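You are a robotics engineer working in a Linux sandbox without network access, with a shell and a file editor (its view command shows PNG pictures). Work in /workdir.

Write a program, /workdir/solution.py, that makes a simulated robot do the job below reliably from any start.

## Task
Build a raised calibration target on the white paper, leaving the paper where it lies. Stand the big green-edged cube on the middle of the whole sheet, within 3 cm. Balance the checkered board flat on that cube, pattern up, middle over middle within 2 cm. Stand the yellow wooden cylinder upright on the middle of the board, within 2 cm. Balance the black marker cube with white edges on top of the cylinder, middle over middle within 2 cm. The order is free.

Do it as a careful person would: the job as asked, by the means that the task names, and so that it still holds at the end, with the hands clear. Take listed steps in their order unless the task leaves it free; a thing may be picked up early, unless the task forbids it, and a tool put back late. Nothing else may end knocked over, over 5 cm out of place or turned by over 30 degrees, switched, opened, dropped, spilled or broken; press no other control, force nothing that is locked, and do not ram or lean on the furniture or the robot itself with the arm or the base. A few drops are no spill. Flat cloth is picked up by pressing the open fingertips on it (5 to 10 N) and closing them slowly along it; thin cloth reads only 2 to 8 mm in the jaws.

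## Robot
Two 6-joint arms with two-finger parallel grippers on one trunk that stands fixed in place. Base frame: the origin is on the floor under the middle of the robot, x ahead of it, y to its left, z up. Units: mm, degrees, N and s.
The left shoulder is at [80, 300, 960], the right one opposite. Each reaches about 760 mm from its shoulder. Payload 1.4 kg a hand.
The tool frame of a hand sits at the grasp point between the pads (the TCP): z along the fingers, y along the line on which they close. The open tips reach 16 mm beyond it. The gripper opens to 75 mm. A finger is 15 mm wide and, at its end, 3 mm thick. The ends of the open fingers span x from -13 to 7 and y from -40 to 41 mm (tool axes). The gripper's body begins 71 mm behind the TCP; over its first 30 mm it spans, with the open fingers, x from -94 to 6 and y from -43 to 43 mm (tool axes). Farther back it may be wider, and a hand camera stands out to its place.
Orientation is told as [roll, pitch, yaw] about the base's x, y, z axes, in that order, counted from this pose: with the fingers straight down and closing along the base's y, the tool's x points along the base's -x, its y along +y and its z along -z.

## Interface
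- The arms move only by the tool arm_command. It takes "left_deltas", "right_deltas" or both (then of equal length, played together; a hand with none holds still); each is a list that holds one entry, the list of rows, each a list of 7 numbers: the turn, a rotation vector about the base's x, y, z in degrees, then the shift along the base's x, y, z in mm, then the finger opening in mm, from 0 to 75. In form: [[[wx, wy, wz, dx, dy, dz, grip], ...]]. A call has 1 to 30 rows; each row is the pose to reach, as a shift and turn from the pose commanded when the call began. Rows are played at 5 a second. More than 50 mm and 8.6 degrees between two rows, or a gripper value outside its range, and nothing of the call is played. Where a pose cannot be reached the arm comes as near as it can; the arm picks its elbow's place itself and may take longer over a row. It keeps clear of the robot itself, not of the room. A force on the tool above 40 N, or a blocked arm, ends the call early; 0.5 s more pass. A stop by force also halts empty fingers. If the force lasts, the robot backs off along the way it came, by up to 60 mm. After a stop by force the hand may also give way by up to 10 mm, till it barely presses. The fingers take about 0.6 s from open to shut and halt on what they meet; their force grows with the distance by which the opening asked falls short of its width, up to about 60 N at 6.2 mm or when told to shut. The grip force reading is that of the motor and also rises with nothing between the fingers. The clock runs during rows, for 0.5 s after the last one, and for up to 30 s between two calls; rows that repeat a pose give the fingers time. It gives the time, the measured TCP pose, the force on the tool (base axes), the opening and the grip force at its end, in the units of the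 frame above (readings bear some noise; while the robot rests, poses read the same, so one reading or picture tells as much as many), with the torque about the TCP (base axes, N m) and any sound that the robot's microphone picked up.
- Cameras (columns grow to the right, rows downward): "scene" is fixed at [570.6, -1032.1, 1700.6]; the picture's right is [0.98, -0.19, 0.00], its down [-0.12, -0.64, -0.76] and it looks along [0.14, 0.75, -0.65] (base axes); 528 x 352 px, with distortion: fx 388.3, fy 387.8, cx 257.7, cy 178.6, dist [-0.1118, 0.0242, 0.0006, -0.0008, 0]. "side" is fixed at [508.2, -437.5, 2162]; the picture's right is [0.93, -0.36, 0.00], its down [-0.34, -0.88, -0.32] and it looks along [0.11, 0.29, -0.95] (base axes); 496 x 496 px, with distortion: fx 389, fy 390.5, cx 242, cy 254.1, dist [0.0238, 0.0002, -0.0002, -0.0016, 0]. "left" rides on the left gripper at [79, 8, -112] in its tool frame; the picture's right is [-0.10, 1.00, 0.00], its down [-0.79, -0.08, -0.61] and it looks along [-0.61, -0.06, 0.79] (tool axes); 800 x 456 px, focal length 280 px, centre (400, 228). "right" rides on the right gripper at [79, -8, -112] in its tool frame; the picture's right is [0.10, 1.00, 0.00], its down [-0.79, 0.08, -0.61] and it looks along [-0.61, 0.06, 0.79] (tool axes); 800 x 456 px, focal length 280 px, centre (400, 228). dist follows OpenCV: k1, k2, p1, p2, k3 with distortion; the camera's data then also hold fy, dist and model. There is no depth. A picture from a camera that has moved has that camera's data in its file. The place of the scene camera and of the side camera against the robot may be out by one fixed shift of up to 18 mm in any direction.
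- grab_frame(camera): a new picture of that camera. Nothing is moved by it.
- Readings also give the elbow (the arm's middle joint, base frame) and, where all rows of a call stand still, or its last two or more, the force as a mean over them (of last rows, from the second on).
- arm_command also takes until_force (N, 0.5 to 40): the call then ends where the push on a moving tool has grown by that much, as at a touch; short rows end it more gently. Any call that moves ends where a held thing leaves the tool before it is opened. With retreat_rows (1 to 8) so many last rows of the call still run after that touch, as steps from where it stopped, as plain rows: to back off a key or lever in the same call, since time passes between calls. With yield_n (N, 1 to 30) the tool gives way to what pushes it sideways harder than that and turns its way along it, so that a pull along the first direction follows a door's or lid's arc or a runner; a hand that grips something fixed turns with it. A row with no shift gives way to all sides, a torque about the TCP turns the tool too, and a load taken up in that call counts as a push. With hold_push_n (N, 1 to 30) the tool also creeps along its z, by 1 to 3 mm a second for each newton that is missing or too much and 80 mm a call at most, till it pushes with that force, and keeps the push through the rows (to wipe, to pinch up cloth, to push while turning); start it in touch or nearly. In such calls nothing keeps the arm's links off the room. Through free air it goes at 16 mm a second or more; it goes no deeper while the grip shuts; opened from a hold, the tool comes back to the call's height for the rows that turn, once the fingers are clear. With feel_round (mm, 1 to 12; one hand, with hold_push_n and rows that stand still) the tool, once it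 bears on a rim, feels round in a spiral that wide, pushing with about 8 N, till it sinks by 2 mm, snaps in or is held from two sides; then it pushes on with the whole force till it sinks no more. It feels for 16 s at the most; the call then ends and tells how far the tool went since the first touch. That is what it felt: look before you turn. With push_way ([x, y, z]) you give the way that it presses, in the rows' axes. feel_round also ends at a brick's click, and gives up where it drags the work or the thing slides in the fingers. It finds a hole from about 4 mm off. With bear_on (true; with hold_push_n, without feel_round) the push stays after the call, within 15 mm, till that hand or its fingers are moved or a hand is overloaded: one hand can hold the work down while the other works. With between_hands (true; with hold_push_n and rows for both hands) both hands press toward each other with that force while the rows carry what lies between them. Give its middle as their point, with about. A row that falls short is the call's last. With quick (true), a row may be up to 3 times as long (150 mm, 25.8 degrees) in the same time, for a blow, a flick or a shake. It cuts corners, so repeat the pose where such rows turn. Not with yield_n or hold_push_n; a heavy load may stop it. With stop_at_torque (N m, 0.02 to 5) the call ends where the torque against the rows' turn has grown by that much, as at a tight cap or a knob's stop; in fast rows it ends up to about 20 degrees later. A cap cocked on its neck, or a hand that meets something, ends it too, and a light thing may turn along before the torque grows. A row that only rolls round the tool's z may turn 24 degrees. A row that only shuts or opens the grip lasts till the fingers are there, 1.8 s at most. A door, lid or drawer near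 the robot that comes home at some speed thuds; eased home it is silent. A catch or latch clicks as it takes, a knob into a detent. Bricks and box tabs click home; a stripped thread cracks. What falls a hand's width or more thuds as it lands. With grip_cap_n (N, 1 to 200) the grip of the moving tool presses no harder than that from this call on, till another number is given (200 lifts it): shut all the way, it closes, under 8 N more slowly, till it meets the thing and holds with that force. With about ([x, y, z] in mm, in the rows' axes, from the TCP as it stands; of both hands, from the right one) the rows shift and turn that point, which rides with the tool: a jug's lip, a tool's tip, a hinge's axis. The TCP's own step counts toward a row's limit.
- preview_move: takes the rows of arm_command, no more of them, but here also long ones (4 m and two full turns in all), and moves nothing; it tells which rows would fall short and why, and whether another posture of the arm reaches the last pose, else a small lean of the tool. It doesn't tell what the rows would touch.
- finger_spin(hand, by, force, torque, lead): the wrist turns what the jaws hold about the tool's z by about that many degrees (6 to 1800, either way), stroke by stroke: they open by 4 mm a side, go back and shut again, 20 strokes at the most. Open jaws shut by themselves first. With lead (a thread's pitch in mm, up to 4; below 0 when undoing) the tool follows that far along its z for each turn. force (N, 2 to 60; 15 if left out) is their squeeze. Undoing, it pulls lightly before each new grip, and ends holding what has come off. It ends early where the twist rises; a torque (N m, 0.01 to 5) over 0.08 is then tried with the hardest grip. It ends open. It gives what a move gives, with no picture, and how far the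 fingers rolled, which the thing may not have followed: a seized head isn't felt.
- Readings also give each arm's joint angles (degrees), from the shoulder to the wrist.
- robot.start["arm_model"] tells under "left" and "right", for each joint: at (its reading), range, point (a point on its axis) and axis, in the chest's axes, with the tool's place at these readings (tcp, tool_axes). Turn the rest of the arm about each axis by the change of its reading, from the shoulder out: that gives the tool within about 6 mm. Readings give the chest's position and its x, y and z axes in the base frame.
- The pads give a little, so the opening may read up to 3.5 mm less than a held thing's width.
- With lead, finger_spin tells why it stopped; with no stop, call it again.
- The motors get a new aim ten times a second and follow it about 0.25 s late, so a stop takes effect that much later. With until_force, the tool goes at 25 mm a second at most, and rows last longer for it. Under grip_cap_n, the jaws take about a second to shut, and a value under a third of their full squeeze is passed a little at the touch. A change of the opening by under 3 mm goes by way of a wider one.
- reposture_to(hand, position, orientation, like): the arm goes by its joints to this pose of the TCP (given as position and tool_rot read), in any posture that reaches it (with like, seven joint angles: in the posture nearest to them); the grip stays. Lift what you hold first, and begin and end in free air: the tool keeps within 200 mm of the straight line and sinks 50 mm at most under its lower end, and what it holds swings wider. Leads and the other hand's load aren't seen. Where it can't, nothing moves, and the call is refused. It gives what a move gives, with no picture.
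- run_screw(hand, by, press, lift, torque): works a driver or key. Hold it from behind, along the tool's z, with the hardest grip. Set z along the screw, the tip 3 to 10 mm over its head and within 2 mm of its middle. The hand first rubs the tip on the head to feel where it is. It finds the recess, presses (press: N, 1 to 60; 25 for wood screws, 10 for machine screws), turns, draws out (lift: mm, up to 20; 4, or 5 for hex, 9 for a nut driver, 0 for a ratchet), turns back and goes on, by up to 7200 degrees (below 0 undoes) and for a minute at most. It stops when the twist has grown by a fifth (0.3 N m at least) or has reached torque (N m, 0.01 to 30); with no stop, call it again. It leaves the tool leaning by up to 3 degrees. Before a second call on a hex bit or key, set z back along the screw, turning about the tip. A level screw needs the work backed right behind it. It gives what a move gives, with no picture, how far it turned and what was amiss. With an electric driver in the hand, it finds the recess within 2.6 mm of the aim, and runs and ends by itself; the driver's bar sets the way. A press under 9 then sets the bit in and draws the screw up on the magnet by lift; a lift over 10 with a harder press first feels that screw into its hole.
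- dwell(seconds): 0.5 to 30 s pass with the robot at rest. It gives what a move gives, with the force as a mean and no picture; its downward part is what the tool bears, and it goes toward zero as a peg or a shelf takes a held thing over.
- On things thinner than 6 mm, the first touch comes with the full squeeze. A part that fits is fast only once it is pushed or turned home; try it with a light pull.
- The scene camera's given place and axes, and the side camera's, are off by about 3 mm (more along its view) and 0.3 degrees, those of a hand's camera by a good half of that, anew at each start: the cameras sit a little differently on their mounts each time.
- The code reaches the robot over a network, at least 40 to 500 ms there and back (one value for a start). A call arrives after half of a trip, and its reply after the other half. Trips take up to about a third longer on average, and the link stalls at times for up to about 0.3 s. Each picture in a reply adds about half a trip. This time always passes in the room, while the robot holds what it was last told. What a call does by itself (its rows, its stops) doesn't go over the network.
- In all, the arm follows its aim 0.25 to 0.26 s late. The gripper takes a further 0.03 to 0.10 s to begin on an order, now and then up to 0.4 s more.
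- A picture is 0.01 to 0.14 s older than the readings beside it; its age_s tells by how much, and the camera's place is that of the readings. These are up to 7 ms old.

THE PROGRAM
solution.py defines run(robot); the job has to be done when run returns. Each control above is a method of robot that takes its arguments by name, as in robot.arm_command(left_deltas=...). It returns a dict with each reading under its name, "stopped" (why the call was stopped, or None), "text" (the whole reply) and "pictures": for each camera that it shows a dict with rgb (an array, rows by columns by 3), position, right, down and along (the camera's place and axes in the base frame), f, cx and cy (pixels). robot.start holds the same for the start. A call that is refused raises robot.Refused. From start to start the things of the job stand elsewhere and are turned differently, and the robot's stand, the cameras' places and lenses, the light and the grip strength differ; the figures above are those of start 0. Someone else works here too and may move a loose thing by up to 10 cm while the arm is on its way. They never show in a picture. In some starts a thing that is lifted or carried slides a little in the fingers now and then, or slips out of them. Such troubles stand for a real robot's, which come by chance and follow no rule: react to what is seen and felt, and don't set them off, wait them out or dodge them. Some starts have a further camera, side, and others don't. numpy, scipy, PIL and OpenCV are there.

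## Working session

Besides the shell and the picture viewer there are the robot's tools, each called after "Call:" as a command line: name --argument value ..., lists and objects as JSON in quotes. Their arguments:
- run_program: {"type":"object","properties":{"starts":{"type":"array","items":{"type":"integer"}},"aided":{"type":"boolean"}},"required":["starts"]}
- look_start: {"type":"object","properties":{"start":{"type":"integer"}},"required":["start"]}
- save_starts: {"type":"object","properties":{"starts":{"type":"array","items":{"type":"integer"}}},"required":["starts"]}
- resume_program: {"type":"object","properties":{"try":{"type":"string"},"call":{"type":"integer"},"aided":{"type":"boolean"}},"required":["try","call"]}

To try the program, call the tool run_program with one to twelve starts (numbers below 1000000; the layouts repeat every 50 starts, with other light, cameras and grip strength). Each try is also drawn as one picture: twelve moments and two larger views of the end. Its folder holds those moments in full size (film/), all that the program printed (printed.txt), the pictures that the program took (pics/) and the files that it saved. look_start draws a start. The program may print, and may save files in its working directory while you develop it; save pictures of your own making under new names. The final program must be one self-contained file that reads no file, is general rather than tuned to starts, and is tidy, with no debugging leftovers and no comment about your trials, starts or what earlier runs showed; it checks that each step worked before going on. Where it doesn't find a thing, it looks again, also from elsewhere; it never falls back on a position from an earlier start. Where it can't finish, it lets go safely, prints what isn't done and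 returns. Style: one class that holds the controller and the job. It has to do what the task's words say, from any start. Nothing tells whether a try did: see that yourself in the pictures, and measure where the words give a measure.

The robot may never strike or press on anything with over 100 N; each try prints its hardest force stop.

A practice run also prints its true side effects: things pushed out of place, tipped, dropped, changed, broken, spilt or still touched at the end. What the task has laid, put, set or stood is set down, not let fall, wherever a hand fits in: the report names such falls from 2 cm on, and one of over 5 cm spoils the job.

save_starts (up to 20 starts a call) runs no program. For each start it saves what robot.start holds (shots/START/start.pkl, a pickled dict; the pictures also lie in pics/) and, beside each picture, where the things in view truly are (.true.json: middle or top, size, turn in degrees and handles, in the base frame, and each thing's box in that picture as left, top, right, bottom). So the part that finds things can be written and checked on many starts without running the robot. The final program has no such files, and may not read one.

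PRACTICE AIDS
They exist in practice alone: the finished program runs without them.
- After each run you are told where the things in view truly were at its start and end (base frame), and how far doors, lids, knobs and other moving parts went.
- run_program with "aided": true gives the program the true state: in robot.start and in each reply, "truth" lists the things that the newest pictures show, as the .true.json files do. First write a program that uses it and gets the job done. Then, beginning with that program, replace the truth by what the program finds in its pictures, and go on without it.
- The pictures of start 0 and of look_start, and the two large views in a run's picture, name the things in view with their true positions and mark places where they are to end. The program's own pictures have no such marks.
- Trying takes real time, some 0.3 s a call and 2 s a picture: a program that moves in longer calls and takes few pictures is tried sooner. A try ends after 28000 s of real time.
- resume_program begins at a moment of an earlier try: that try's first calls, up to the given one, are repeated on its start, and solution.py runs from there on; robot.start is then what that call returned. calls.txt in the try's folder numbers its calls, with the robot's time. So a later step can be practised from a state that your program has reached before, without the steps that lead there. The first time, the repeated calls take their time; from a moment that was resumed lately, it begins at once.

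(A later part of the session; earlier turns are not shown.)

View /workdir/v/sc0.png

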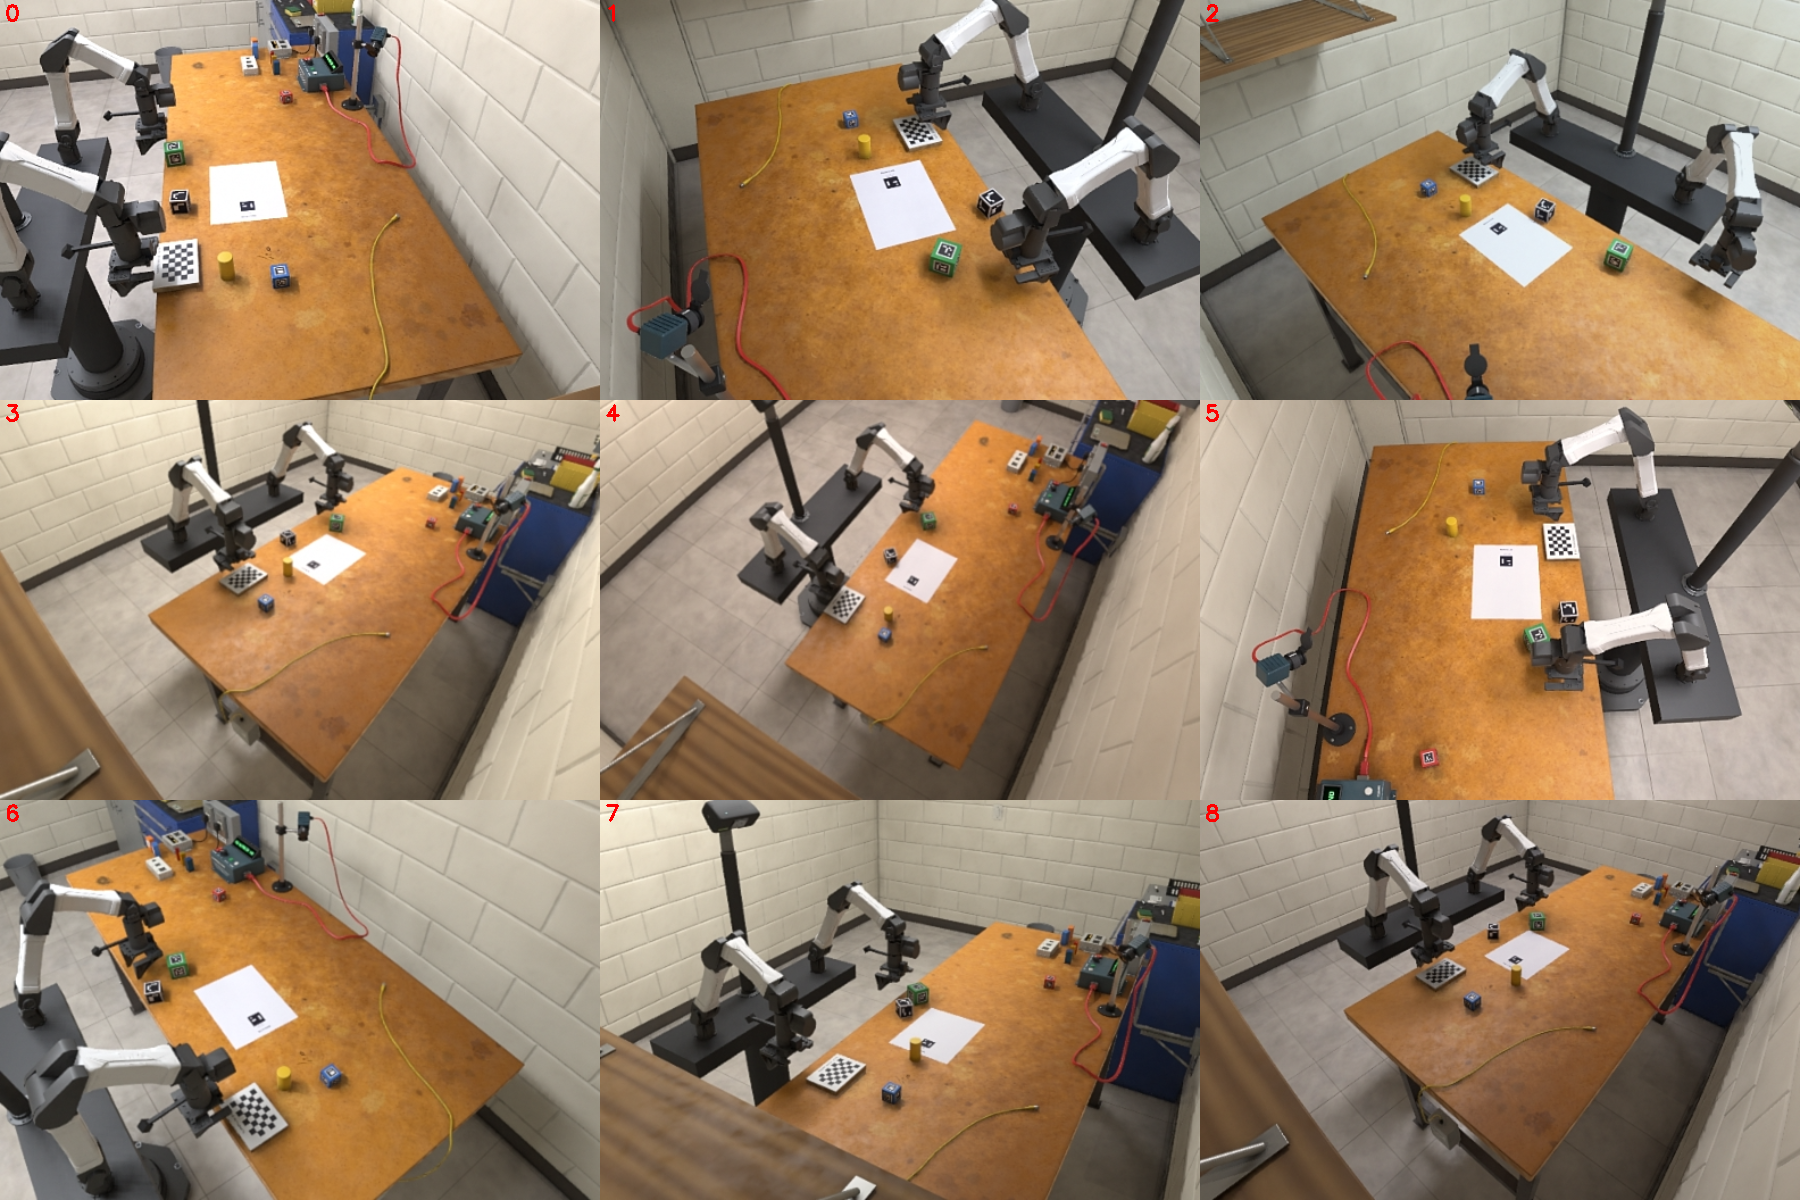

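```bash
cd /workdir; python3 -c "
import pickle,cv2,numpy as np
ims=[]
for i in [1,5,7,10,14,17,19,21]:
    s=pickle.load(open(f'shots/{i}/start.pkl','rb'))
    im=s['pictures']['side']['rgb'][:,:,::-1].copy()
    print(im.shape,s['pictures']['side']['position'],s['pictures']['left']['f'],s['pictures']['right']['f'],s['pictures']['left']['rgb'].shape)
    im=cv2.resize(im,(420,420))
    cv2.putText(im,str(i),(5,20),0,0.7,(0,0,255),2)
    ims.append(im)
cv2.imwrite(f'v/a.png',np.vstack([np.hstack(ims[j*4:j*4+4]) for j in range(2)]))
"
cat > solution.py <<'E'
import pickle, time, sys, numpy as np
from scipy.spatial.transform import Rotation as Rot
R0=np.diag([-1.,1,-1])
def run(robot):
    print(sys.version, [a for a in dir(robot) if not a.startswith('_')])
    import cv2; print(cv2.__version__, hasattr(cv2,'aruco'))
    log=[]
    def rows(d,w,n,g=75): return [[[*(np.array(w)*(i+1)/n),*(np.array(d)*(i+1)/n),g] for i in range(n)]]
    r=robot.arm_command(left_deltas=rows([0,0,150],[0,0,0],5),right_deltas=rows([0,0,150],[0,0,0],5))
    print(r['text'],list(r),list(r['pictures'])); log.append(r)
    r=robot.arm_command(left_deltas=rows([60,-80,0],[0,0,0],5),right_deltas=rows([60,40,0],[0,0,0],5))
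    print(r['text'],list(r['pictures'])); log.append(r)
    for c in ['left','right']:
        r=robot.grab_frame(camera=c); log.append(r); print(r['text'],list(r))
    r=robot.arm_command(left_deltas=rows([60,0,-50],[0,0,0],5),right_deltas=rows([100,0,-50],[0,0,0],5))
    print(r['text'],list(r['pictures'])); log.append(r)
    for c in ['left','right','scene']:
        r=robot.grab_frame(camera=c); log.append(r)
    r=robot.preview_move(right_deltas=[[[0,-90,0,0,0,0,75],[0,-90,0,300,0,0,75],[0,-90,0,500,0,0,75]]]); print(r)
    pickle.dump(log,open('log.pkl','wb'))
E
```

```text
(496, 496, 3) [ 920.2    5.7 2171.7] 279.7 279.7 (456, 800, 3)
(496, 496, 3) [ 255.5 -102.8 2129.9] 279.7 279.7 (456, 800, 3)
(496, 496, 3) [ 915.    72.3 2220.5] 279.7 279.7 (456, 800, 3)
(496, 496, 3) [ 472.5  236.7 2174.1] 279.7 279.7 (456, 800, 3)
(496, 496, 3) [ 774.9 -288.9 2180.2] 279.7 279.7 (456, 800, 3)
(496, 496, 3) [ 662.1 -305.8 2236.2] 279.7 279.7 (456, 800, 3)
(496, 496, 3) [ 868.3 -344.  2213.6] 279.7 279.7 (456, 800, 3)
(496, 496, 3) [ 501.6  164.9 2174.8] 279.7 279.7 (456, 800, 3)
```

View /workdir/v/a.png

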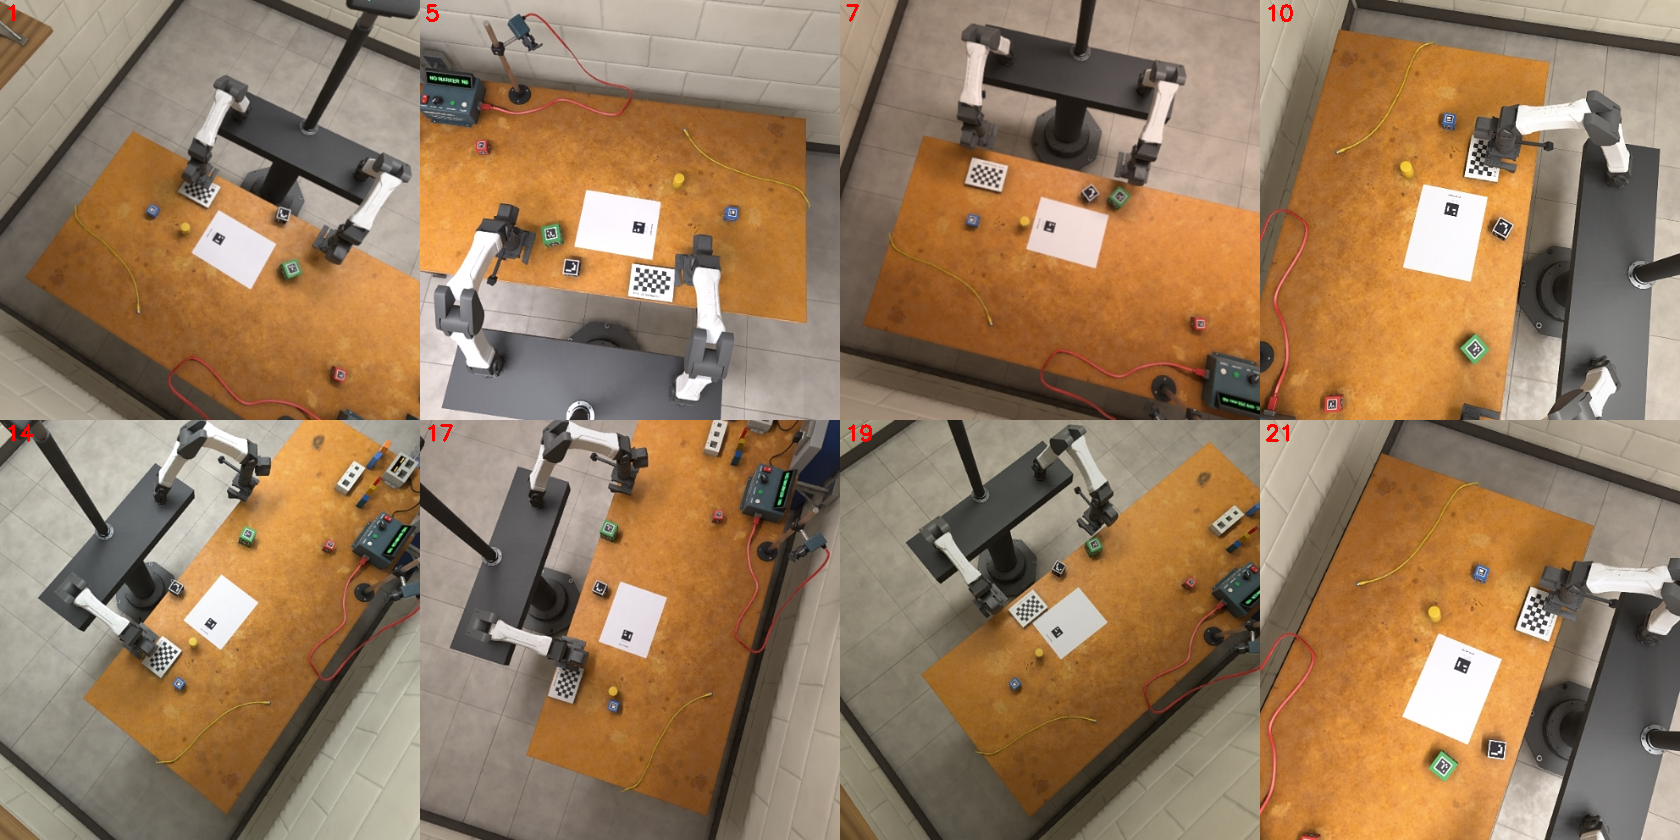

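Call:
run_program --starts '[0]' --aided true

```text
start 0: the program ran to its end; ended at 8 s after 9 calls; force stops 0; side effects: none; picture: runs/003_start0/film.png
truly, at the start (base frame, mm): test cube middle [418.0, 218.0, 890.0], turned 4.0 degrees; workbench top top [764.0, -30.0, 860.0], turned -90.0 degrees; calibration board middle [426.0, -257.0, 869.0], turned -90.0 degrees; wooden cylinder middle [550.0, -310.0, 895.0], turned -117.0 degrees; marker cube middle [437.0, -31.0, 885.0], turned -5.0 degrees; test cube middle [673.0, -350.0, 880.0], turned -90.0 degrees; paper sheet middle [630.0, 20.0, 860.0], its own corners [[527.0, 163.0, 860.0], [517.0, -116.0, 861.0], [733.0, -123.0, 860.0], [743.0, 156.0, 861.0]], 100% lying open
truly, at the end (base frame, mm): test cube middle [418.0, 218.0, 890.0], turned 4.0 degrees; workbench top top [764.0, -30.0, 860.0], turned -90.0 degrees; calibration board middle [426.0, -257.0, 869.0], turned -90.0 degrees; wooden cylinder middle [550.0, -310.0, 895.0], turned -117.0 degrees; marker cube middle [437.0, -31.0, 885.0], turned -5.0 degrees; test cube middle [673.0, -350.0, 880.0], turned -90.0 degrees; paper sheet middle [630.0, 20.0, 860.0], its own corners [[527.0, 163.0, 860.0], [517.0, -116.0, 861.0], [733.0, -123.0, 860.0], [743.0, 156.0, 861.0]], 100% lying open

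chest position: [-0.0, 0.1, 960.0]
chest axes: [[1.0, 0.0, 0.0], [0.0, 1.0, 0.0], [0.0, 0.0, 1.0]] []
taken ['stopped', 'text', 'taken', 'truth', 'pictures']
taken ['stopped', 'text', 'taken', 'truth', 'pictures']
time_s: 5.6
left_position: [374.5, 285.7, 983.5]
left_tool_rot: [0.2, -0.3, 0.1]
left_ft_force: [-5.4, 0.0, -1.8]
left_ft_torque: [-0.01, 0.05, 0.04]
left_gripper_width: 75.3
left_grip_force: 0.0
left_joint angles: [2.4, 19.0, 0.0, 81.5, 79.2, 90.3, 2.5]
left_elbow: [165.6, 298.0, 1210.3]
right_position: [410.9, -291.6, 983.2]
right_tool_rot: [0.0, 0.7, 0.8]
right_ft_force: [-8.7, 0.2, -3.1]
right_ft_torque: [0.02, 0.06, 0.03]
right_gripper_width: 75.0
right_grip_force: 0.0
right_joint angles: [1.3, 28.9, 0.0, 67.6, 84.2, 89.9, 0.5]
right_elbow: [208.6, -296.4, 1191.7]
left joints allow a turn about the tool's z of: [120.0, -120.0]
right joints allow a turn about the tool's z of: [120.0, -120.0]
chest position: [-0.0, 0.1, 960.0]
chest axes: [[1.0, 0.0, 0.0], [0.0, 1.0, 0.0], [0.0, 0.0, 1.0]] []
{'stopped': None, 'text': 'right hand would fall short: row 3 (row 3: the arm is stretched; short by 84.0 mm and 0.0 degrees; no clear posture reaches the last pose from here)', 'right hand would fall short': 'row 3 (row 3: the arm is stretched; short by 84.0 mm and 0.0 degrees; no clear posture reaches the last pose from here)', 'truth': [{'name': 'test cube', 'centre': [418.0, 218.0, 890.0], 'size': [60.0, 60.0, 60.0], 'yaw': 4.0, 'tilt': 0, 'foot_top_z': [860.0, 920.0]}, {'name': 'workbench top', 'top': [764.0, -30.0, 860.0], 'size': [1160.0, 720.0], 'yaw': -90.0}, {'name': 'calibration board', 'centre': [426.0, -257.0, 869.0], 'size': [150.0, 110.0, 18.0], 'yaw': -90.0, 'tilt': 0, 'foot_top_z': [860.0, 878.0]}, {'name': 'wooden cylinder', 'centre': [550.0, -310.0, 895.0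], 'size': [36.0, 36.0, 70.0], 'yaw': -117.0, 'tilt': 0, 'foot_top_z': [860.0, 930.0]}, {'name': 'marker cube', 'centre': [437.0, -31.0, 885.0], 'size': [50.0, 50.0, 50.0], 'yaw': -5.0, 'tilt': 0, 'foot_top_z': [860.0, 910.0]}, {'name': 'test cube', 'centre': [673.0, -350.0, 880.0], 'size': [40.0, 40.0, 40.0], 'yaw': -90.0, 'tilt': 0, 'foot_top_z': [860.0, 900.0]}, {'name': 'paper sheet', 'centre': [630.0, 20.0, 860.0], 'corners': [[743.0, 156.0, 861.0], [527.0, 163.0, 860.0], [517.0, -116.0, 861.0], [733.0, -123.0, 860.0]], 'top_z': 861.0, 'own_corners': [[527.0, 163.0, 860.0], [517.0, -116.0, 861.0], [733.0, -123.0, 860.0], [743.0, 156.0, 861.0]], 'lies_open': 1.0}], 'pictures': {}}
```

```bash
cd /workdir; ls -R runs/003_start0 | head -60; head -c 1500 runs/003_start0/printed.txt; cat runs/003_start0/calls.txt; python3 -c "
import pickle,cv2,numpy as np
L=pickle.load(open('runs/003_start0/log.pkl','rb'))
ims=[p['rgb'][:,:,::-1] for r in L for c,p in r['pictures'].items() if c!='scene']
cv2.imwrite('v/a.png',np.vstack([np.hstack(ims[:2]),np.hstack(ims[2:4])]))
"
```

```text
runs/003_start0:
calls.txt
film
film.png
log.pkl
pics
printed.txt
solution.py

runs/003_start0/film:
00_0s.png
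01_0s.png
02_6s.png
03_6s.png
04_6s.png
05_6s.png
06_7s.png
07_7s.png
08_7s.png
09_7s.png
10_8s.png
11_8s.png

runs/003_start0/pics:
000_left.json
000_left.png
000_right.json
000_right.png
000_scene.json
000_scene.png
000_side.json
000_side.png
003_left.json
003_left.png
004_right.json
004_right.png
007_left.json
007_left.png
008_right.json
008_right.png
009_scene.json
009_scene.png
3.13.15 (main, Aug  5 2026, 12:25:43) [GCC 15.3.0] ['Refused', 'start']
4.12.0 True
time_s: 1.7
left_position: [306.4, 302.1, 1034.1]
left_tool_rot: [0.3, -0.4, -0.1]
left_ft_force: [-5.6, 0.9, -3.6]
left_ft_torque: [0.0, -0.08, -0.02]
left_gripper_width: 75.3
left_grip_force: 0.1
left_joint angles: [-0.2, 4.7, 0.0, 87.2, 87.6, 90.3, -0.3]
left_elbow: [102.8, 300.4, 1222.4]
right_position: [302.4, -299.5, 1031.8]
right_tool_rot: [0.0, 0.2, 0.7]
right_ft_force: [-2.5, 1.0, -3.2]
right_ft_torque: [-0.04, -0.06, -0.04]
right_gripper_width: 75.0
right_grip_force: 0.1
right_joint angles: [0.2, 4.3, 0.0, 88.4, 87.5, 90.0, -0.6]
right_elbow: [101.2, -298.8, 1222.4]
left joints allow a turn about the tool's z of: [110.0, -110.0]
right joints allow a turn about the tool's z of: [90.0, -80.0]
chest position: [-0.0, 0.1, 960.0]
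chest axes: [[1.0, 0.0, 0.0], [0.0, 1.0, 0.0], [0.0, 0.0, 1.0]] ['stopped', 'text', 'time_s', 'left_position', 'left_tool_rot', 'left_ft_force', 'left_ft_torque', 'left_gripper_width', 'left_grip_force', 'left_joint angles', 'left_elbow', 'right_position', 'right_tool_rot', 'right_ft_force', 'right_ft_torque', 'right_gripper_width', 'right_grip_force', 'right_joint angles', 'right_elbow', "left joints allow a turn about the tool's z of", "right joints allow a turn about the tool's z of", 'chest position', 'chest axes', 'truth', 'pictures'] []
time_s: 2.9
left_position: [317.1, 287.1, 1032.8]
left_tool_rot: [0.2, -0.4, -0.1]
left_ft_force: [-3.3, 0.6, -2.4]
left_f1 1.7 s arm_command
2 2.9 s arm_command
3 3.2 s grab_frame
4 3.7 s grab_frame
5 5.6 s arm_command
6 5.9 s grab_frame
7 6.4 s grab_frame
8 6.9 s grab_frame
9 7.4 s preview_move
```

View /workdir/v/a.png

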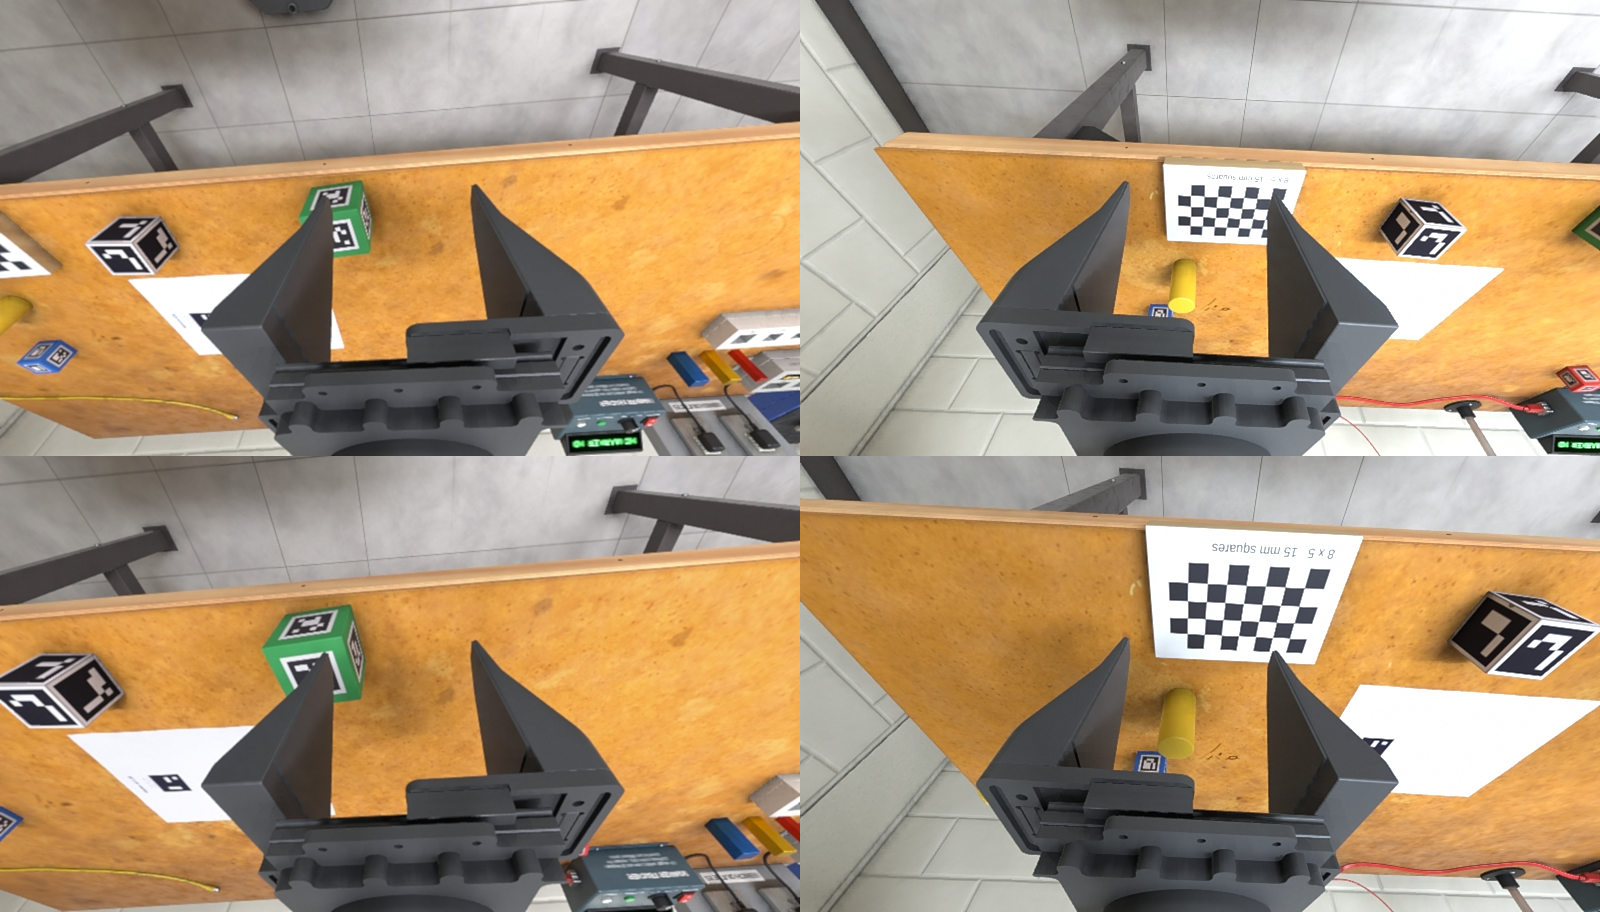

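```bash
cd /workdir; python3 -c "
import pickle,cv2,numpy as np
L=pickle.load(open('runs/003_start0/log.pkl','rb'))
print(L[1]['stopped'],L[1]['text'])
print(L[4]['stopped'])
print({k:v for k,v in L[5]['pictures']['left'].items() if k!='rgb'})
for name in ['DICT_4X4_1000','DICT_5X5_1000','DICT_6X6_1000','DICT_APRILTAG_36h11','DICT_APRILTAG_16h5','DICT_APRILTAG_25h9','DICT_ARUCO_ORIGINAL']:
  d=cv2.aruco.ArucoDetector(cv2.aruco.getPredefinedDictionary(getattr(cv2.aruco,name)))
  for r in L[2:4]+L[5:7]:
    for c,p in r['pictures'].items():
      co,ids,rej=d.detectMarkers(cv2.resize(p['rgb'],None,fx=2,fy=2,interpolation=cv2.INTER_CUBIC))
      if ids is not None: print(name,c,ids.ravel(),[ (x[0].mean(0)/2).round() for x in co])
"
```

```text
None time_s: 2.9
left_position: [317.1, 287.1, 1032.8]
left_tool_rot: [0.2, -0.4, -0.1]
left_ft_force: [-3.3, 0.6, -2.4]
left_ft_torque: [-0.01, 0.0, -0.05]
left_gripper_width: 75.3
left_grip_force: 0.1
left_joint angles: [2.6, 7.2, 0.0, 84.8, 87.7, 90.3, 2.5]
left_elbow: [112.7, 297.8, 1221.7]
left hand out of reach, approached as far as the arm can: row 2 (row 2: joint 4 at its end (1 is at the shoulder); short by 20.0 mm and 0.0 degrees)
right_position: [313.3, -294.1, 1031.0]
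right_tool_rot: [0.1, 0.3, 0.8]
right_ft_force: [-2.8, -0.9, -1.9]
right_ft_torque: [0.0, -0.03, 0.0]
right_gripper_width: 75.0
right_grip_force: 0.1
right_joint angles: [1.3, 6.7, 0.0, 85.9, 87.7, 89.9, 0.5]
right_elbow: [111.1, -299.6, 1224.6]
right hand out of reach, approached as far as the arm can: row 2 (row 2: joint 4 at its end (1 is at the shoulder); short by 15.0 mm and 0.0 degrees)
left joints allow a turn about the tool's z of: [130.0, -120.0]
right joints allow a turn about the tool's z of: [120.0, -120.0]
chest position: [-0.0, 0.1, 960.0]
chest axes: [[1.0, 0.0, 0.0], [0.0, 1.0, 0.0], [0.0, 0.0, 1.0]]
None
{'position': array([ 295.1,  293.5, 1096. ]), 'right': array([0.0959, 0.9954, 0.0054]), 'down': array([ 0.7827, -0.0789,  0.6174]), 'along': array([ 0.615 , -0.055 , -0.7867]), 'f': 279.7, 'cx': 400.0, 'cy': 228.0, 'age_s': 0.031}
DICT_ARUCO_ORIGINAL left [11 13] [array([121., 259.], dtype=float32), array([158., 245.], dtype=float32)]
DICT_ARUCO_ORIGINAL right [11 12 15] [array([631., 243.], dtype=float32), array([633., 213.], dtype=float32), array([599., 225.], dtype=float32)]
DICT_ARUCO_ORIGINAL left [ 13 574] [array([ 88., 234.], dtype=float32), array([310., 168.], dtype=float32)]
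DICT_ARUCO_ORIGINAL right [ 11  15  12 347] [array([743., 194.], dtype=float32), array([689., 175.], dtype=float32), array([744., 152.], dtype=float32), array([350., 308.], dtype=float32)]
```

```bash
mkdir -p /workdir/dev; cd /workdir/dev; cat > kin0.py <<'E'
import pickle, numpy as np, cv2
from scipy.spatial.transform import Rotation as Rot
R0=np.diag([-1.,1,-1])
SIDE={'left':1,'right':-1}
def rot(ax,d): return Rot.from_euler(ax,d,degrees=True).as_matrix()
def tool(heading,pitch,roll=0): return rot('z',heading)@rot('y',-pitch)@rot('z',roll)@R0
L1,L2,L3,BEND=264.0,252.2,73.9,13.77
WOFF=np.array([43.6,0,166.6])
def ik(hand,p,R):
    s=SIDE[hand]; M=R@R0; W=p+M@WOFF-np.array([60,300*s,960.])
    a=np.degrees(np.arctan2(W[1],W[0])); N=rot('z',-a)@M
    b=-np.degrees(np.arcsin(N[1,2])); phi=np.arctan2(N[0,2],N[2,2]); g=np.degrees(np.arctan2(N[1,0],N[1,1]))
    r=np.hypot(W[0],W[1])-20+L3*np.sin(phi); h=W[2]+L3*np.cos(phi); d=np.hypot(r,h)
    if d>L1+L2: return None
    e=np.degrees(np.arccos((d*d-L1**2-L2**2)/(2*L1*L2)))
    j2=np.degrees(np.arctan2(r,h)-np.arccos((L1**2+d*d-L2**2)/(2*L1*d))); j3=e+BEND
    return np.array([a,j2,j3,np.degrees(phi)+180-j2-j3,b,g])
def fk(hand,q):
    s=SIDE[hand]; a,j2,j3,j4,b,g=q
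    Rz=rot('z',a); Rw=Rz@rot('y',j2+j3+j4-180); M=Rw@rot('x',b)@rot('z',g)
    p=np.array([60,300*s,960.])+Rz@(np.array([20,0,0])+rot('y',j2)@[0,0,L1]+rot('y',j2+j3-BEND)@[0,0,L2])-Rw@[0,0,L3]-M@WOFF
    return p,M@R0
def canon(hand,j):
    s=SIDE[hand]; return np.array([-s*j[0],j[1],j[3],j[4],s*(j[5]-90),s*j[6]])
def ok(q,m=2): return q is not None and abs(q[3])<88-m and abs(q[4])<88-m and abs(q[5])<118-m and q[2]>22 and q[1]<118-m and q[2]<175-m
class Rb:
    def __init__(s,robot):
        s.robot=robot; s.r=robot.start; s.log=[]; s.grip={'left':75,'right':75}
        s.cmd={h:s.pose(h) for h in SIDE}
    def pose(s,h): return np.array(s.r[h+'_position'],float),rot('xyz',s.r[h+'_tool_rot'])@R0
    def q(s,h): return canon(h,s.r[h+'_joint angles'])
    def play(s,h,poses,grip=None,**kw):
        if grip is not None: s.grip[h]=grip
        for i in range(0,len(poses),30):
            p0,Ra=s.cmd[h]
            rows=[[*Rot.from_matrix(R@Ra.T).as_rotvec(degrees=True),*(p-p0),s.grip[h]] for p,R in poses[i:i+30]]
            s.r=s.robot.arm_command(**{h+'_deltas':[np.array(rows).tolist()]},**kw)
            s.cmd[h]=poses[i:i+30][-1]
            odd=[k+': '+str(v) for k,v in s.r.items() if 'reach' in k or 'short' in k]
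            if s.r['stopped'] or odd:
                print('STOP',s.r['stopped'],odd); s.cmd[h]=s.pose(h); return False
        return True
    def line(s,h,p,R=None,grip=None,step=25,**kw):
        p0,Ra=s.cmd[h]; p=np.array(p,float); R=Ra if R is None else R
        w=Rot.from_matrix(R@Ra.T).as_rotvec()
        n=int(max(np.linalg.norm(p-p0)/step,np.degrees(np.linalg.norm(w))/6))+1
        return s.play(h,[(p0+(p-p0)*t,Rot.from_rotvec(w*t).as_matrix()@Ra) for t in np.arange(1,n+1)/n],grip,**kw)
    def joint(s,h,p,R,grip=None):
        q0=ik(h,*s.cmd[h]); q1=ik(h,np.array(p,float),R)
        if not ok(q1): print('unreachable',h,p,q1); return False
        n=int(np.abs(q1-q0).sum()/7)+1
        return s.play(h,[fk(h,q0+(q1-q0)*t) for t in np.arange(1,n+1)/n],grip)
    def snap(s,c,tag=''):
        r=s.robot.grab_frame(camera=c); p=r['pictures'][c]
        s.log.append(dict(tag=tag,cam=c,pic=p,read={k:v for k,v in s.r.items() if k!='pictures'},cmd=dict(s.cmd),truth=r.get('truth')))
        pickle.dump(s.log,open('log.pkl','wb')); return p
    def show(s,h,tag=''):
        p,R=s.pose(h); pc,Rc=s.cmd[h]
        print(tag,h,p,'err',(p-pc).round(1),Rot.from_matrix(R@Rc.T).as_rotvec(degrees=True).round(1),'F',s.r[h+'_ft_force'],'T',s.r[h+'_ft_torque'],'w',s.r[h+'_gripper_width'],s.r[h+'_grip_force'])
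E
python3 - <<'E'
from kin0 import *
L=pickle.load(open('../runs/003_start0/log.pkl','rb'))
for r in [L[0],L[1],L[4]]:
  for h in SIDE:
    q=canon(h,r[h+'_joint angles']); p,R=fk(h,q)
    print(h,(p-r[h+'_position']).round(1),Rot.from_matrix(R@R0).as_euler('xyz',degrees=True).round(1),r[h+'_tool_rot'],(ik(h,p,R)-q).round(2))
print('pitch range by radius/height')
for z in [868,895,915,985,1038,1070,1150]:
    print(z,end=': ')
    for r in [350,400,450,500,550,600,635,660,700,740]:
        o=[t for t in range(-30,120,2) if ok(ik('left',np.array([60+r,300,z]),tool(0,t)),4)]
        print(r,(o[0],o[-1]) if o else None,end=' ')
    print()
E
cat > e1.py <<'E'
def run(robot):
    b=Rb(robot)
    for h,s in SIDE.items():
        b.line(h,[330,300*s,980])
    for (p,hd,pt) in [((480,-260,990),0,0),((500,-260,1020),0,20),((520,-260,1020),10,20),((480,-200,980),20,10),((520,-120,1020),20,30),((480,-100,1000),40,40),((500,-280,1000),-30,10),((500,-280,1000),30,10),((470,-260,1000),0,-5),((470,-260,940),0,0)]:
        if b.joint('right',p,tool(hd,pt)): b.show('right'); b.snap('right')
    b.joint('right',(400,-300,1050),tool(0,30))
    for (p,hd,pt) in [((480,200,990),0,0),((480,150,1010),-20,15),((480,60,1010),-30,30),((420,20,990),-50,35),((450,-100,1010),-50,45),((380,-120,980),-55,55),((600,0,1000),-30,55),((400,150,960),-20,30)]:
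        if b.joint('left',p,tool(hd,pt)): b.show('left'); b.snap('left')
    b.joint('left',(480,80,1100),tool(-20,45))
    b.joint('right',(420,-130,1120),tool(85,55),grip=75); b.snap('right','geo'); b.snap('left','geo')
    b.joint('left',(500,80,1100),tool(0,45)); b.snap('right','geo')
    b.joint('left',(500,80,1100),tool(0,80,-90)); b.snap('right','geo')
    b.joint('left',(500,80,1100),tool(0,80,90)); b.snap('right','geo'); b.snap('scene','geo'); b.snap('side','geo')
E
cat kin0.py e1.py > ../solution.py
```

```text
left [ 0.5 -0.1  0. ] [ 0.3 -0.5 -0.1] [0.3, -0.4, -0.1] [-0. -0.  0.  0.  0.  0.]
right [ 0.5 -0.1 -0.5] [0.  0.2 0.8] [0.0, 0.2, 0.7] [ 0.  0. -0.  0.  0. -0.]
left [ 0.3  0.2 -0.2] [ 0.3 -0.3 -0.1] [0.2, -0.4, -0.1] [ 0. -0.  0. -0.  0. -0.]
right [-0.   0.5 -0.2] [0.1 0.3 0.8] [0.1, 0.3, 0.8] [-0.  0.  0.  0. -0.  0.]
left [ 0.6  0.1 -0.2] [ 0.3 -0.3  0.1] [0.2, -0.3, 0.1] [ 0. -0. -0.  0.  0. -0.]
right [ 0.2  0.2 -0.1] [0.1 0.7 0.8] [0.0, 0.7, 0.8] [-0.  0. -0.  0.  0.  0.]
pitch range by radius/height
868: 350 (-18, 76) 400 (-10, 80) 450 (-2, 82) 500 (8, 86) 550 (20, 90) 600 (32, 96) 635 (40, 102) 660 (46, 106) 700 (56, 116) 740 (68, 118) 
895: 350 (-14, 80) 400 (-6, 82) 450 (2, 86) 500 (10, 90) 550 (22, 94) 600 (34, 98) 635 (42, 104) 660 (48, 106) 700 (58, 116) 740 (70, 118) 
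915: 350 (-12, 82) 400 (-4, 86) 450 (4, 88) 500 (12, 92) 550 (24, 96) 600 (34, 100) 635 (42, 104) 660 (48, 108) 700 (58, 118) 740 (72, 118) 
985: 350 (0, 92) 400 (6, 96) 450 (12, 98) 500 (20, 100) 550 (32, 102) 600 (42, 108) 635 (48, 112) 660 (54, 114) 700 (64, 118) 740 (76, 118) 
1038: 350 (10, 104) 400 (14, 104) 450 (20, 104) 500 (28, 106) 550 (38, 108) 600 (48, 112) 635 (54, 116) 660 (60, 118) 700 (70, 118) 740 (82, 118) 
1070: 350 (16, 110) 400 (20, 108) 450 (26, 110) 500 (34, 110) 550 (42, 112) 600 (52, 116) 635 (58, 118) 660 (64, 118) 700 (74, 118) 740 (86, 118) 
1150: 350 (32, 118) 400 (34, 118) 450 (40, 118) 500 (46, 118) 550 (54, 118) 600 (64, 118) 635 (70, 118) 660 (76, 118) 700 (86, 118) 740 (100, 118) 
```

Call:
run_program --starts '[0]' --aided true

```text
start 0: the program ran to its end; ended at 92 s after 43 calls; force stops 0; side effects: none; picture: runs/004_start0/film.png
truly, at the start (base frame, mm): test cube middle [418.0, 218.0, 890.0], turned 4.0 degrees; workbench top top [764.0, -30.0, 860.0], turned -90.0 degrees; calibration board middle [426.0, -257.0, 869.0], turned -90.0 degrees; wooden cylinder middle [550.0, -310.0, 895.0], turned -117.0 degrees; marker cube middle [437.0, -31.0, 885.0], turned -5.0 degrees; test cube middle [673.0, -350.0, 880.0], turned -90.0 degrees; paper sheet middle [630.0, 20.0, 860.0], its own corners [[527.0, 163.0, 860.0], [517.0, -116.0, 861.0], [733.0, -123.0, 860.0], [743.0, 156.0, 861.0]], 100% lying open
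truly, at the end (base frame, mm): test cube middle [418.0, 218.0, 890.0], turned 4.0 degrees; workbench top top [764.0, -30.0, 860.0], turned -90.0 degrees; calibration board middle [426.0, -257.0, 869.0], turned -90.0 degrees; wooden cylinder middle [550.0, -310.0, 895.0], turned -117.0 degrees; marker cube middle [437.0, -31.0, 885.0], turned -5.0 degrees; paper sheet middle [630.0, 20.0, 860.0], its own corners [[527.0, 163.0, 860.0], [517.0, -116.0, 861.0], [733.0, -123.0, 860.0], [743.0, 156.0, 861.0]], 100% lying open; test cube middle [673.0, -350.0, 880.0], turned -90.0 degrees
unreachable right (480, -260, 990) None
 right [ 496.7 -261.  1022.1] err [-3.3 -1.   2.1] [0.3 0.1 0.2] F [-4.9, -1.6, -1.8] T [0.04, 0.08, 0.06] w 75.0 0.1
 right [ 519.5 -260.  1021.7] err [-0.5  0.   1.7] [-0.2 -0.4 -0.3] F [-7.8, 0.0, -4.4] T [-0.02, -0.06, -0.04] w 75.0 0.1
 right [ 481.9 -201.2  980.8] err [ 1.9 -1.2  0.8] [ 0.4 -0.4 -0.4] F [6.8, 1.2, 2.7] T [0.03, 0.07, 0.0] w 75.0 0.0
 right [ 520.1 -120.1 1015. ] err [ 0.1 -0.1 -5. ] [-0.3  0.8  0.2] F [10.4, 2.8, 3.7] T [0.03, 0.11, 0.02] w 75.0 0.0
 right [ 481.9 -102.2  997.6] err [ 1.9 -2.2 -2.4] [-0.4  0.5 -0.5] F [4.6, 2.4, 2.0] T [-0.05, 0.05, -0.11] w 75.0 0.1
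unreachable right (500, -280, 1000) [  1.64645993  46.2864612   33.5570678   91.61968341  -5.22741585
 -31.256039  ]
unreachable right (500, -280, 1000) [ 3.41797872 46.31058033 33.5336687  91.19466591  4.45659363 26.23262744]
unreachable right (470, -260, 1000) None
 right [ 469.3 -257.3  943.5] err [-0.7  2.7  3.5] [ 0.3 -0.5  0.6] F [-8.6, -0.4, -2.6] T [0.05, -0.03, 0.07] w 75.0 0.1
unreachable left (480, 200, 990) None
 left [ 479.2  151.3 1012.5] err [-0.8  1.3  2.5] [-0.2 -0.5  0.2] F [-7.8, 3.0, -3.8] T [0.02, -0.03, -0.01] w 75.3 0.1
 left [ 480.6   61.6 1004. ] err [ 0.6  1.6 -6. ] [0.4 0.8 0.3] F [4.2, -2.5, 1.8] T [0.01, 0.03, -0.04] w 75.3 0.0
 left [421.4  20.9 986.3] err [ 1.4  0.9 -3.7] [0.3 0.7 0.7] F [7.7, -4.2, 3.0] T [0.06, 0.03, 0.03] w 75.3 0.0
 left [ 448.7  -96.5 1010.9] err [-1.3  3.5  0.9] [ 0.3  0.3 -0.5] F [-1.5, 3.3, -1.9] T [0.01, 0.04, -0.09] w 75.3 0.1
 left [ 381.6 -118.4  974.9] err [ 1.6  1.6 -5.1] [0.8 0.4 0. ] F [4.1, -4.8, 0.7] T [0.1, 0.03, -0.01] w 75.3 0.1
 left [ 596.6   -1.8 1002.5] err [-3.4 -1.8  2.5] [-0.3 -0.6 -0.6] F [-8.9, 5.3, -3.3] T [-0.03, -0.05, -0.04] w 75.3 0.2
 left [400.9 147.5 960.8] err [ 0.9 -2.5  0.8] [ 0.   0.  -0.6] F [1.9, -1.3, -0.3] T [-0.09, -0.06, -0.07] w 75.3 0.0
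```

```bash
cd /workdir; cat > dev/mont.py <<'E'
import cv2,numpy as np
def mont(ims,cols=2,out='/workdir/v/a.png',w=800):
    o=[]
    for im in ims:
        o.append(cv2.resize(im,(w,int(w*ims[0].shape[0]/ims[0].shape[1])),interpolation=cv2.INTER_AREA if w<im.shape[1] else cv2.INTER_CUBIC))
    while len(o)%cols: o.append(o[0]*0)
    cv2.imwrite(out,np.vstack([np.hstack(o[i:i+cols]) for i in range(0,len(o),cols)])[:,:,::-1])
E
cd dev; python3 -c "
from mont import *; import pickle
L=pickle.load(open('../runs/004_start0/log.pkl','rb'))
mont([l['pic']['rgb'] for l in L if l['tag']=='geo'][:6])
"
```

```text
(no output)
```

View /workdir/v/a.png

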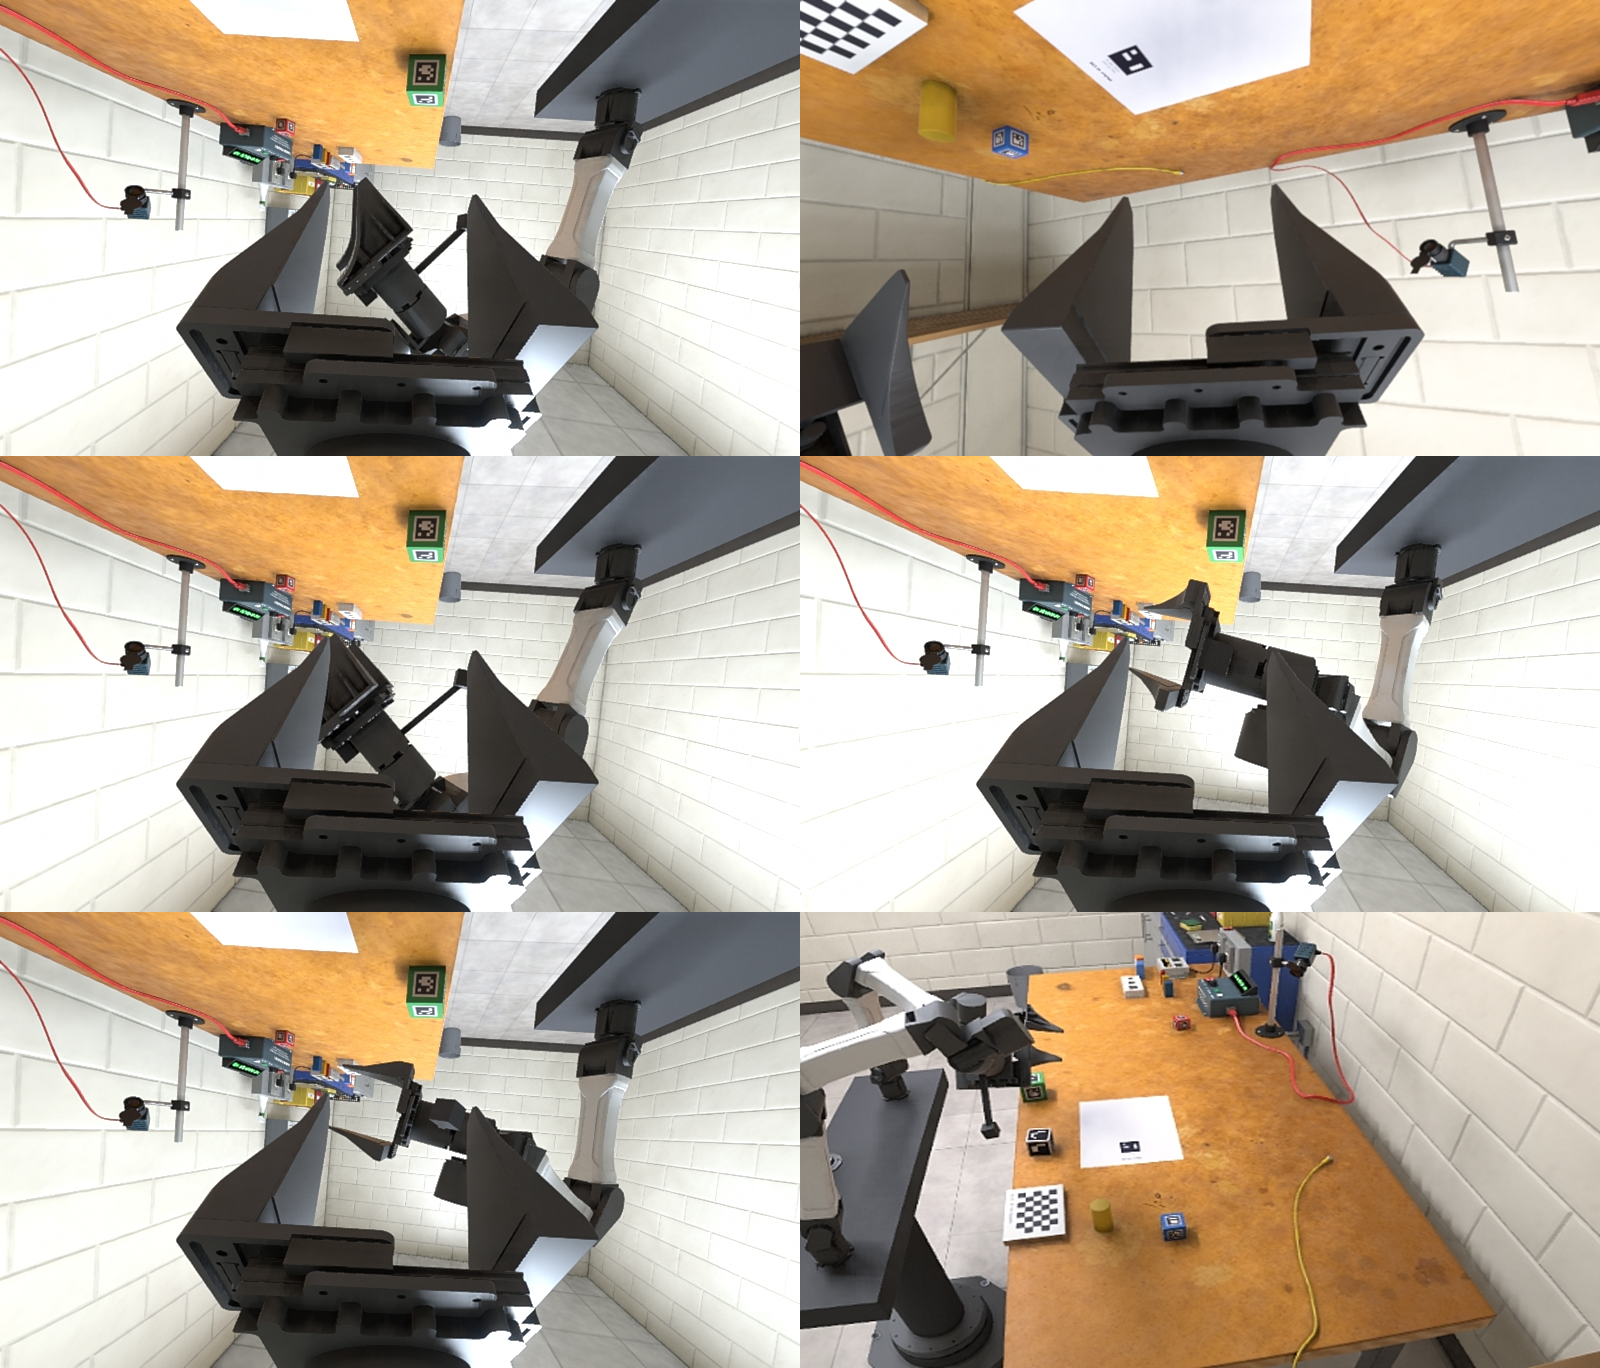

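```bash
cd /workdir/dev; cat > a1.py <<'E'
from kin0 import *; from mont import *
L=pickle.load(open('../runs/004_start0/log.pkl','rb'))
par=cv2.aruco.DetectorParameters(); par.cornerRefinementMethod=cv2.aruco.CORNER_REFINE_SUBPIX
det=cv2.aruco.ArucoDetector(cv2.aruco.getPredefinedDictionary(cv2.aruco.DICT_ARUCO_ORIGINAL),par)
faces={}
for i,l in enumerate(L):
    im=cv2.resize(l['pic']['rgb'],None,fx=2,fy=2,interpolation=cv2.INTER_CUBIC)
    co,ids,_=det.detectMarkers(im)
    f,c=cv2.findChessboardCornersSB(cv2.cvtColor(im,cv2.COLOR_RGB2GRAY),(7,4))
    print(i,l['cam'],None if ids is None else [(int(a),int(np.sqrt(cv2.contourArea(x[0]))/2)) for a,x in zip(ids.ravel(),co)],f)
    if ids is not None:
      for a,x in zip(ids.ravel(),co):
        A=cv2.contourArea(x[0])
        if A>faces.get(a,(0,))[0]:
            H=cv2.getPerspectiveTransform(x[0],np.float32([[100,100],[300,100],[300,300],[100,300]]))
            w=cv2.warpPerspective(im,H,(400,400)); cv2.putText(w,str(a),(5,25),0,1,(255,0,0),2); faces[a]=(A,w)
    if f:
        g=np.array([[x,y] for y in range(4) for x in range(7)],np.float32)*30+[110,155]
        H,_=cv2.findHomography(c.reshape(-1,2),g); A=cv2.contourArea(cv2.convexHull(c))
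        if A>faces.get(-1,(0,))[0]: faces[-1]=(A,cv2.warpPerspective(im,H,(400,400)))
mont([v[1] for k,v in sorted(faces.items())],4,w=400)
E
python3 a1.py
```

```text
0 right None False
1 right [(340, 14), (347, 16)] False
2 right [(11, 55), (15, 55), (347, 19), (340, 15)] False
3 right [(347, 27), (340, 20), (354, 19)] False
4 right [(11, 62), (567, 34)] False
5 right None True
6 left [(11, 48), (13, 46), (12, 25)] False
7 left [(11, 57), (13, 52), (12, 35)] True
8 left [(13, 44), (12, 37), (11, 42)] False
9 left None True
10 left None False
11 left [(354, 15)] False
12 left [(560, 51), (13, 41), (12, 37), (11, 29)] False
13 right [(567, 20)] False
14 left None False
15 right [(567, 20)] False
16 right [(567, 20)] False
17 right [(567, 19)] False
18 scene None True
19 side None True
```

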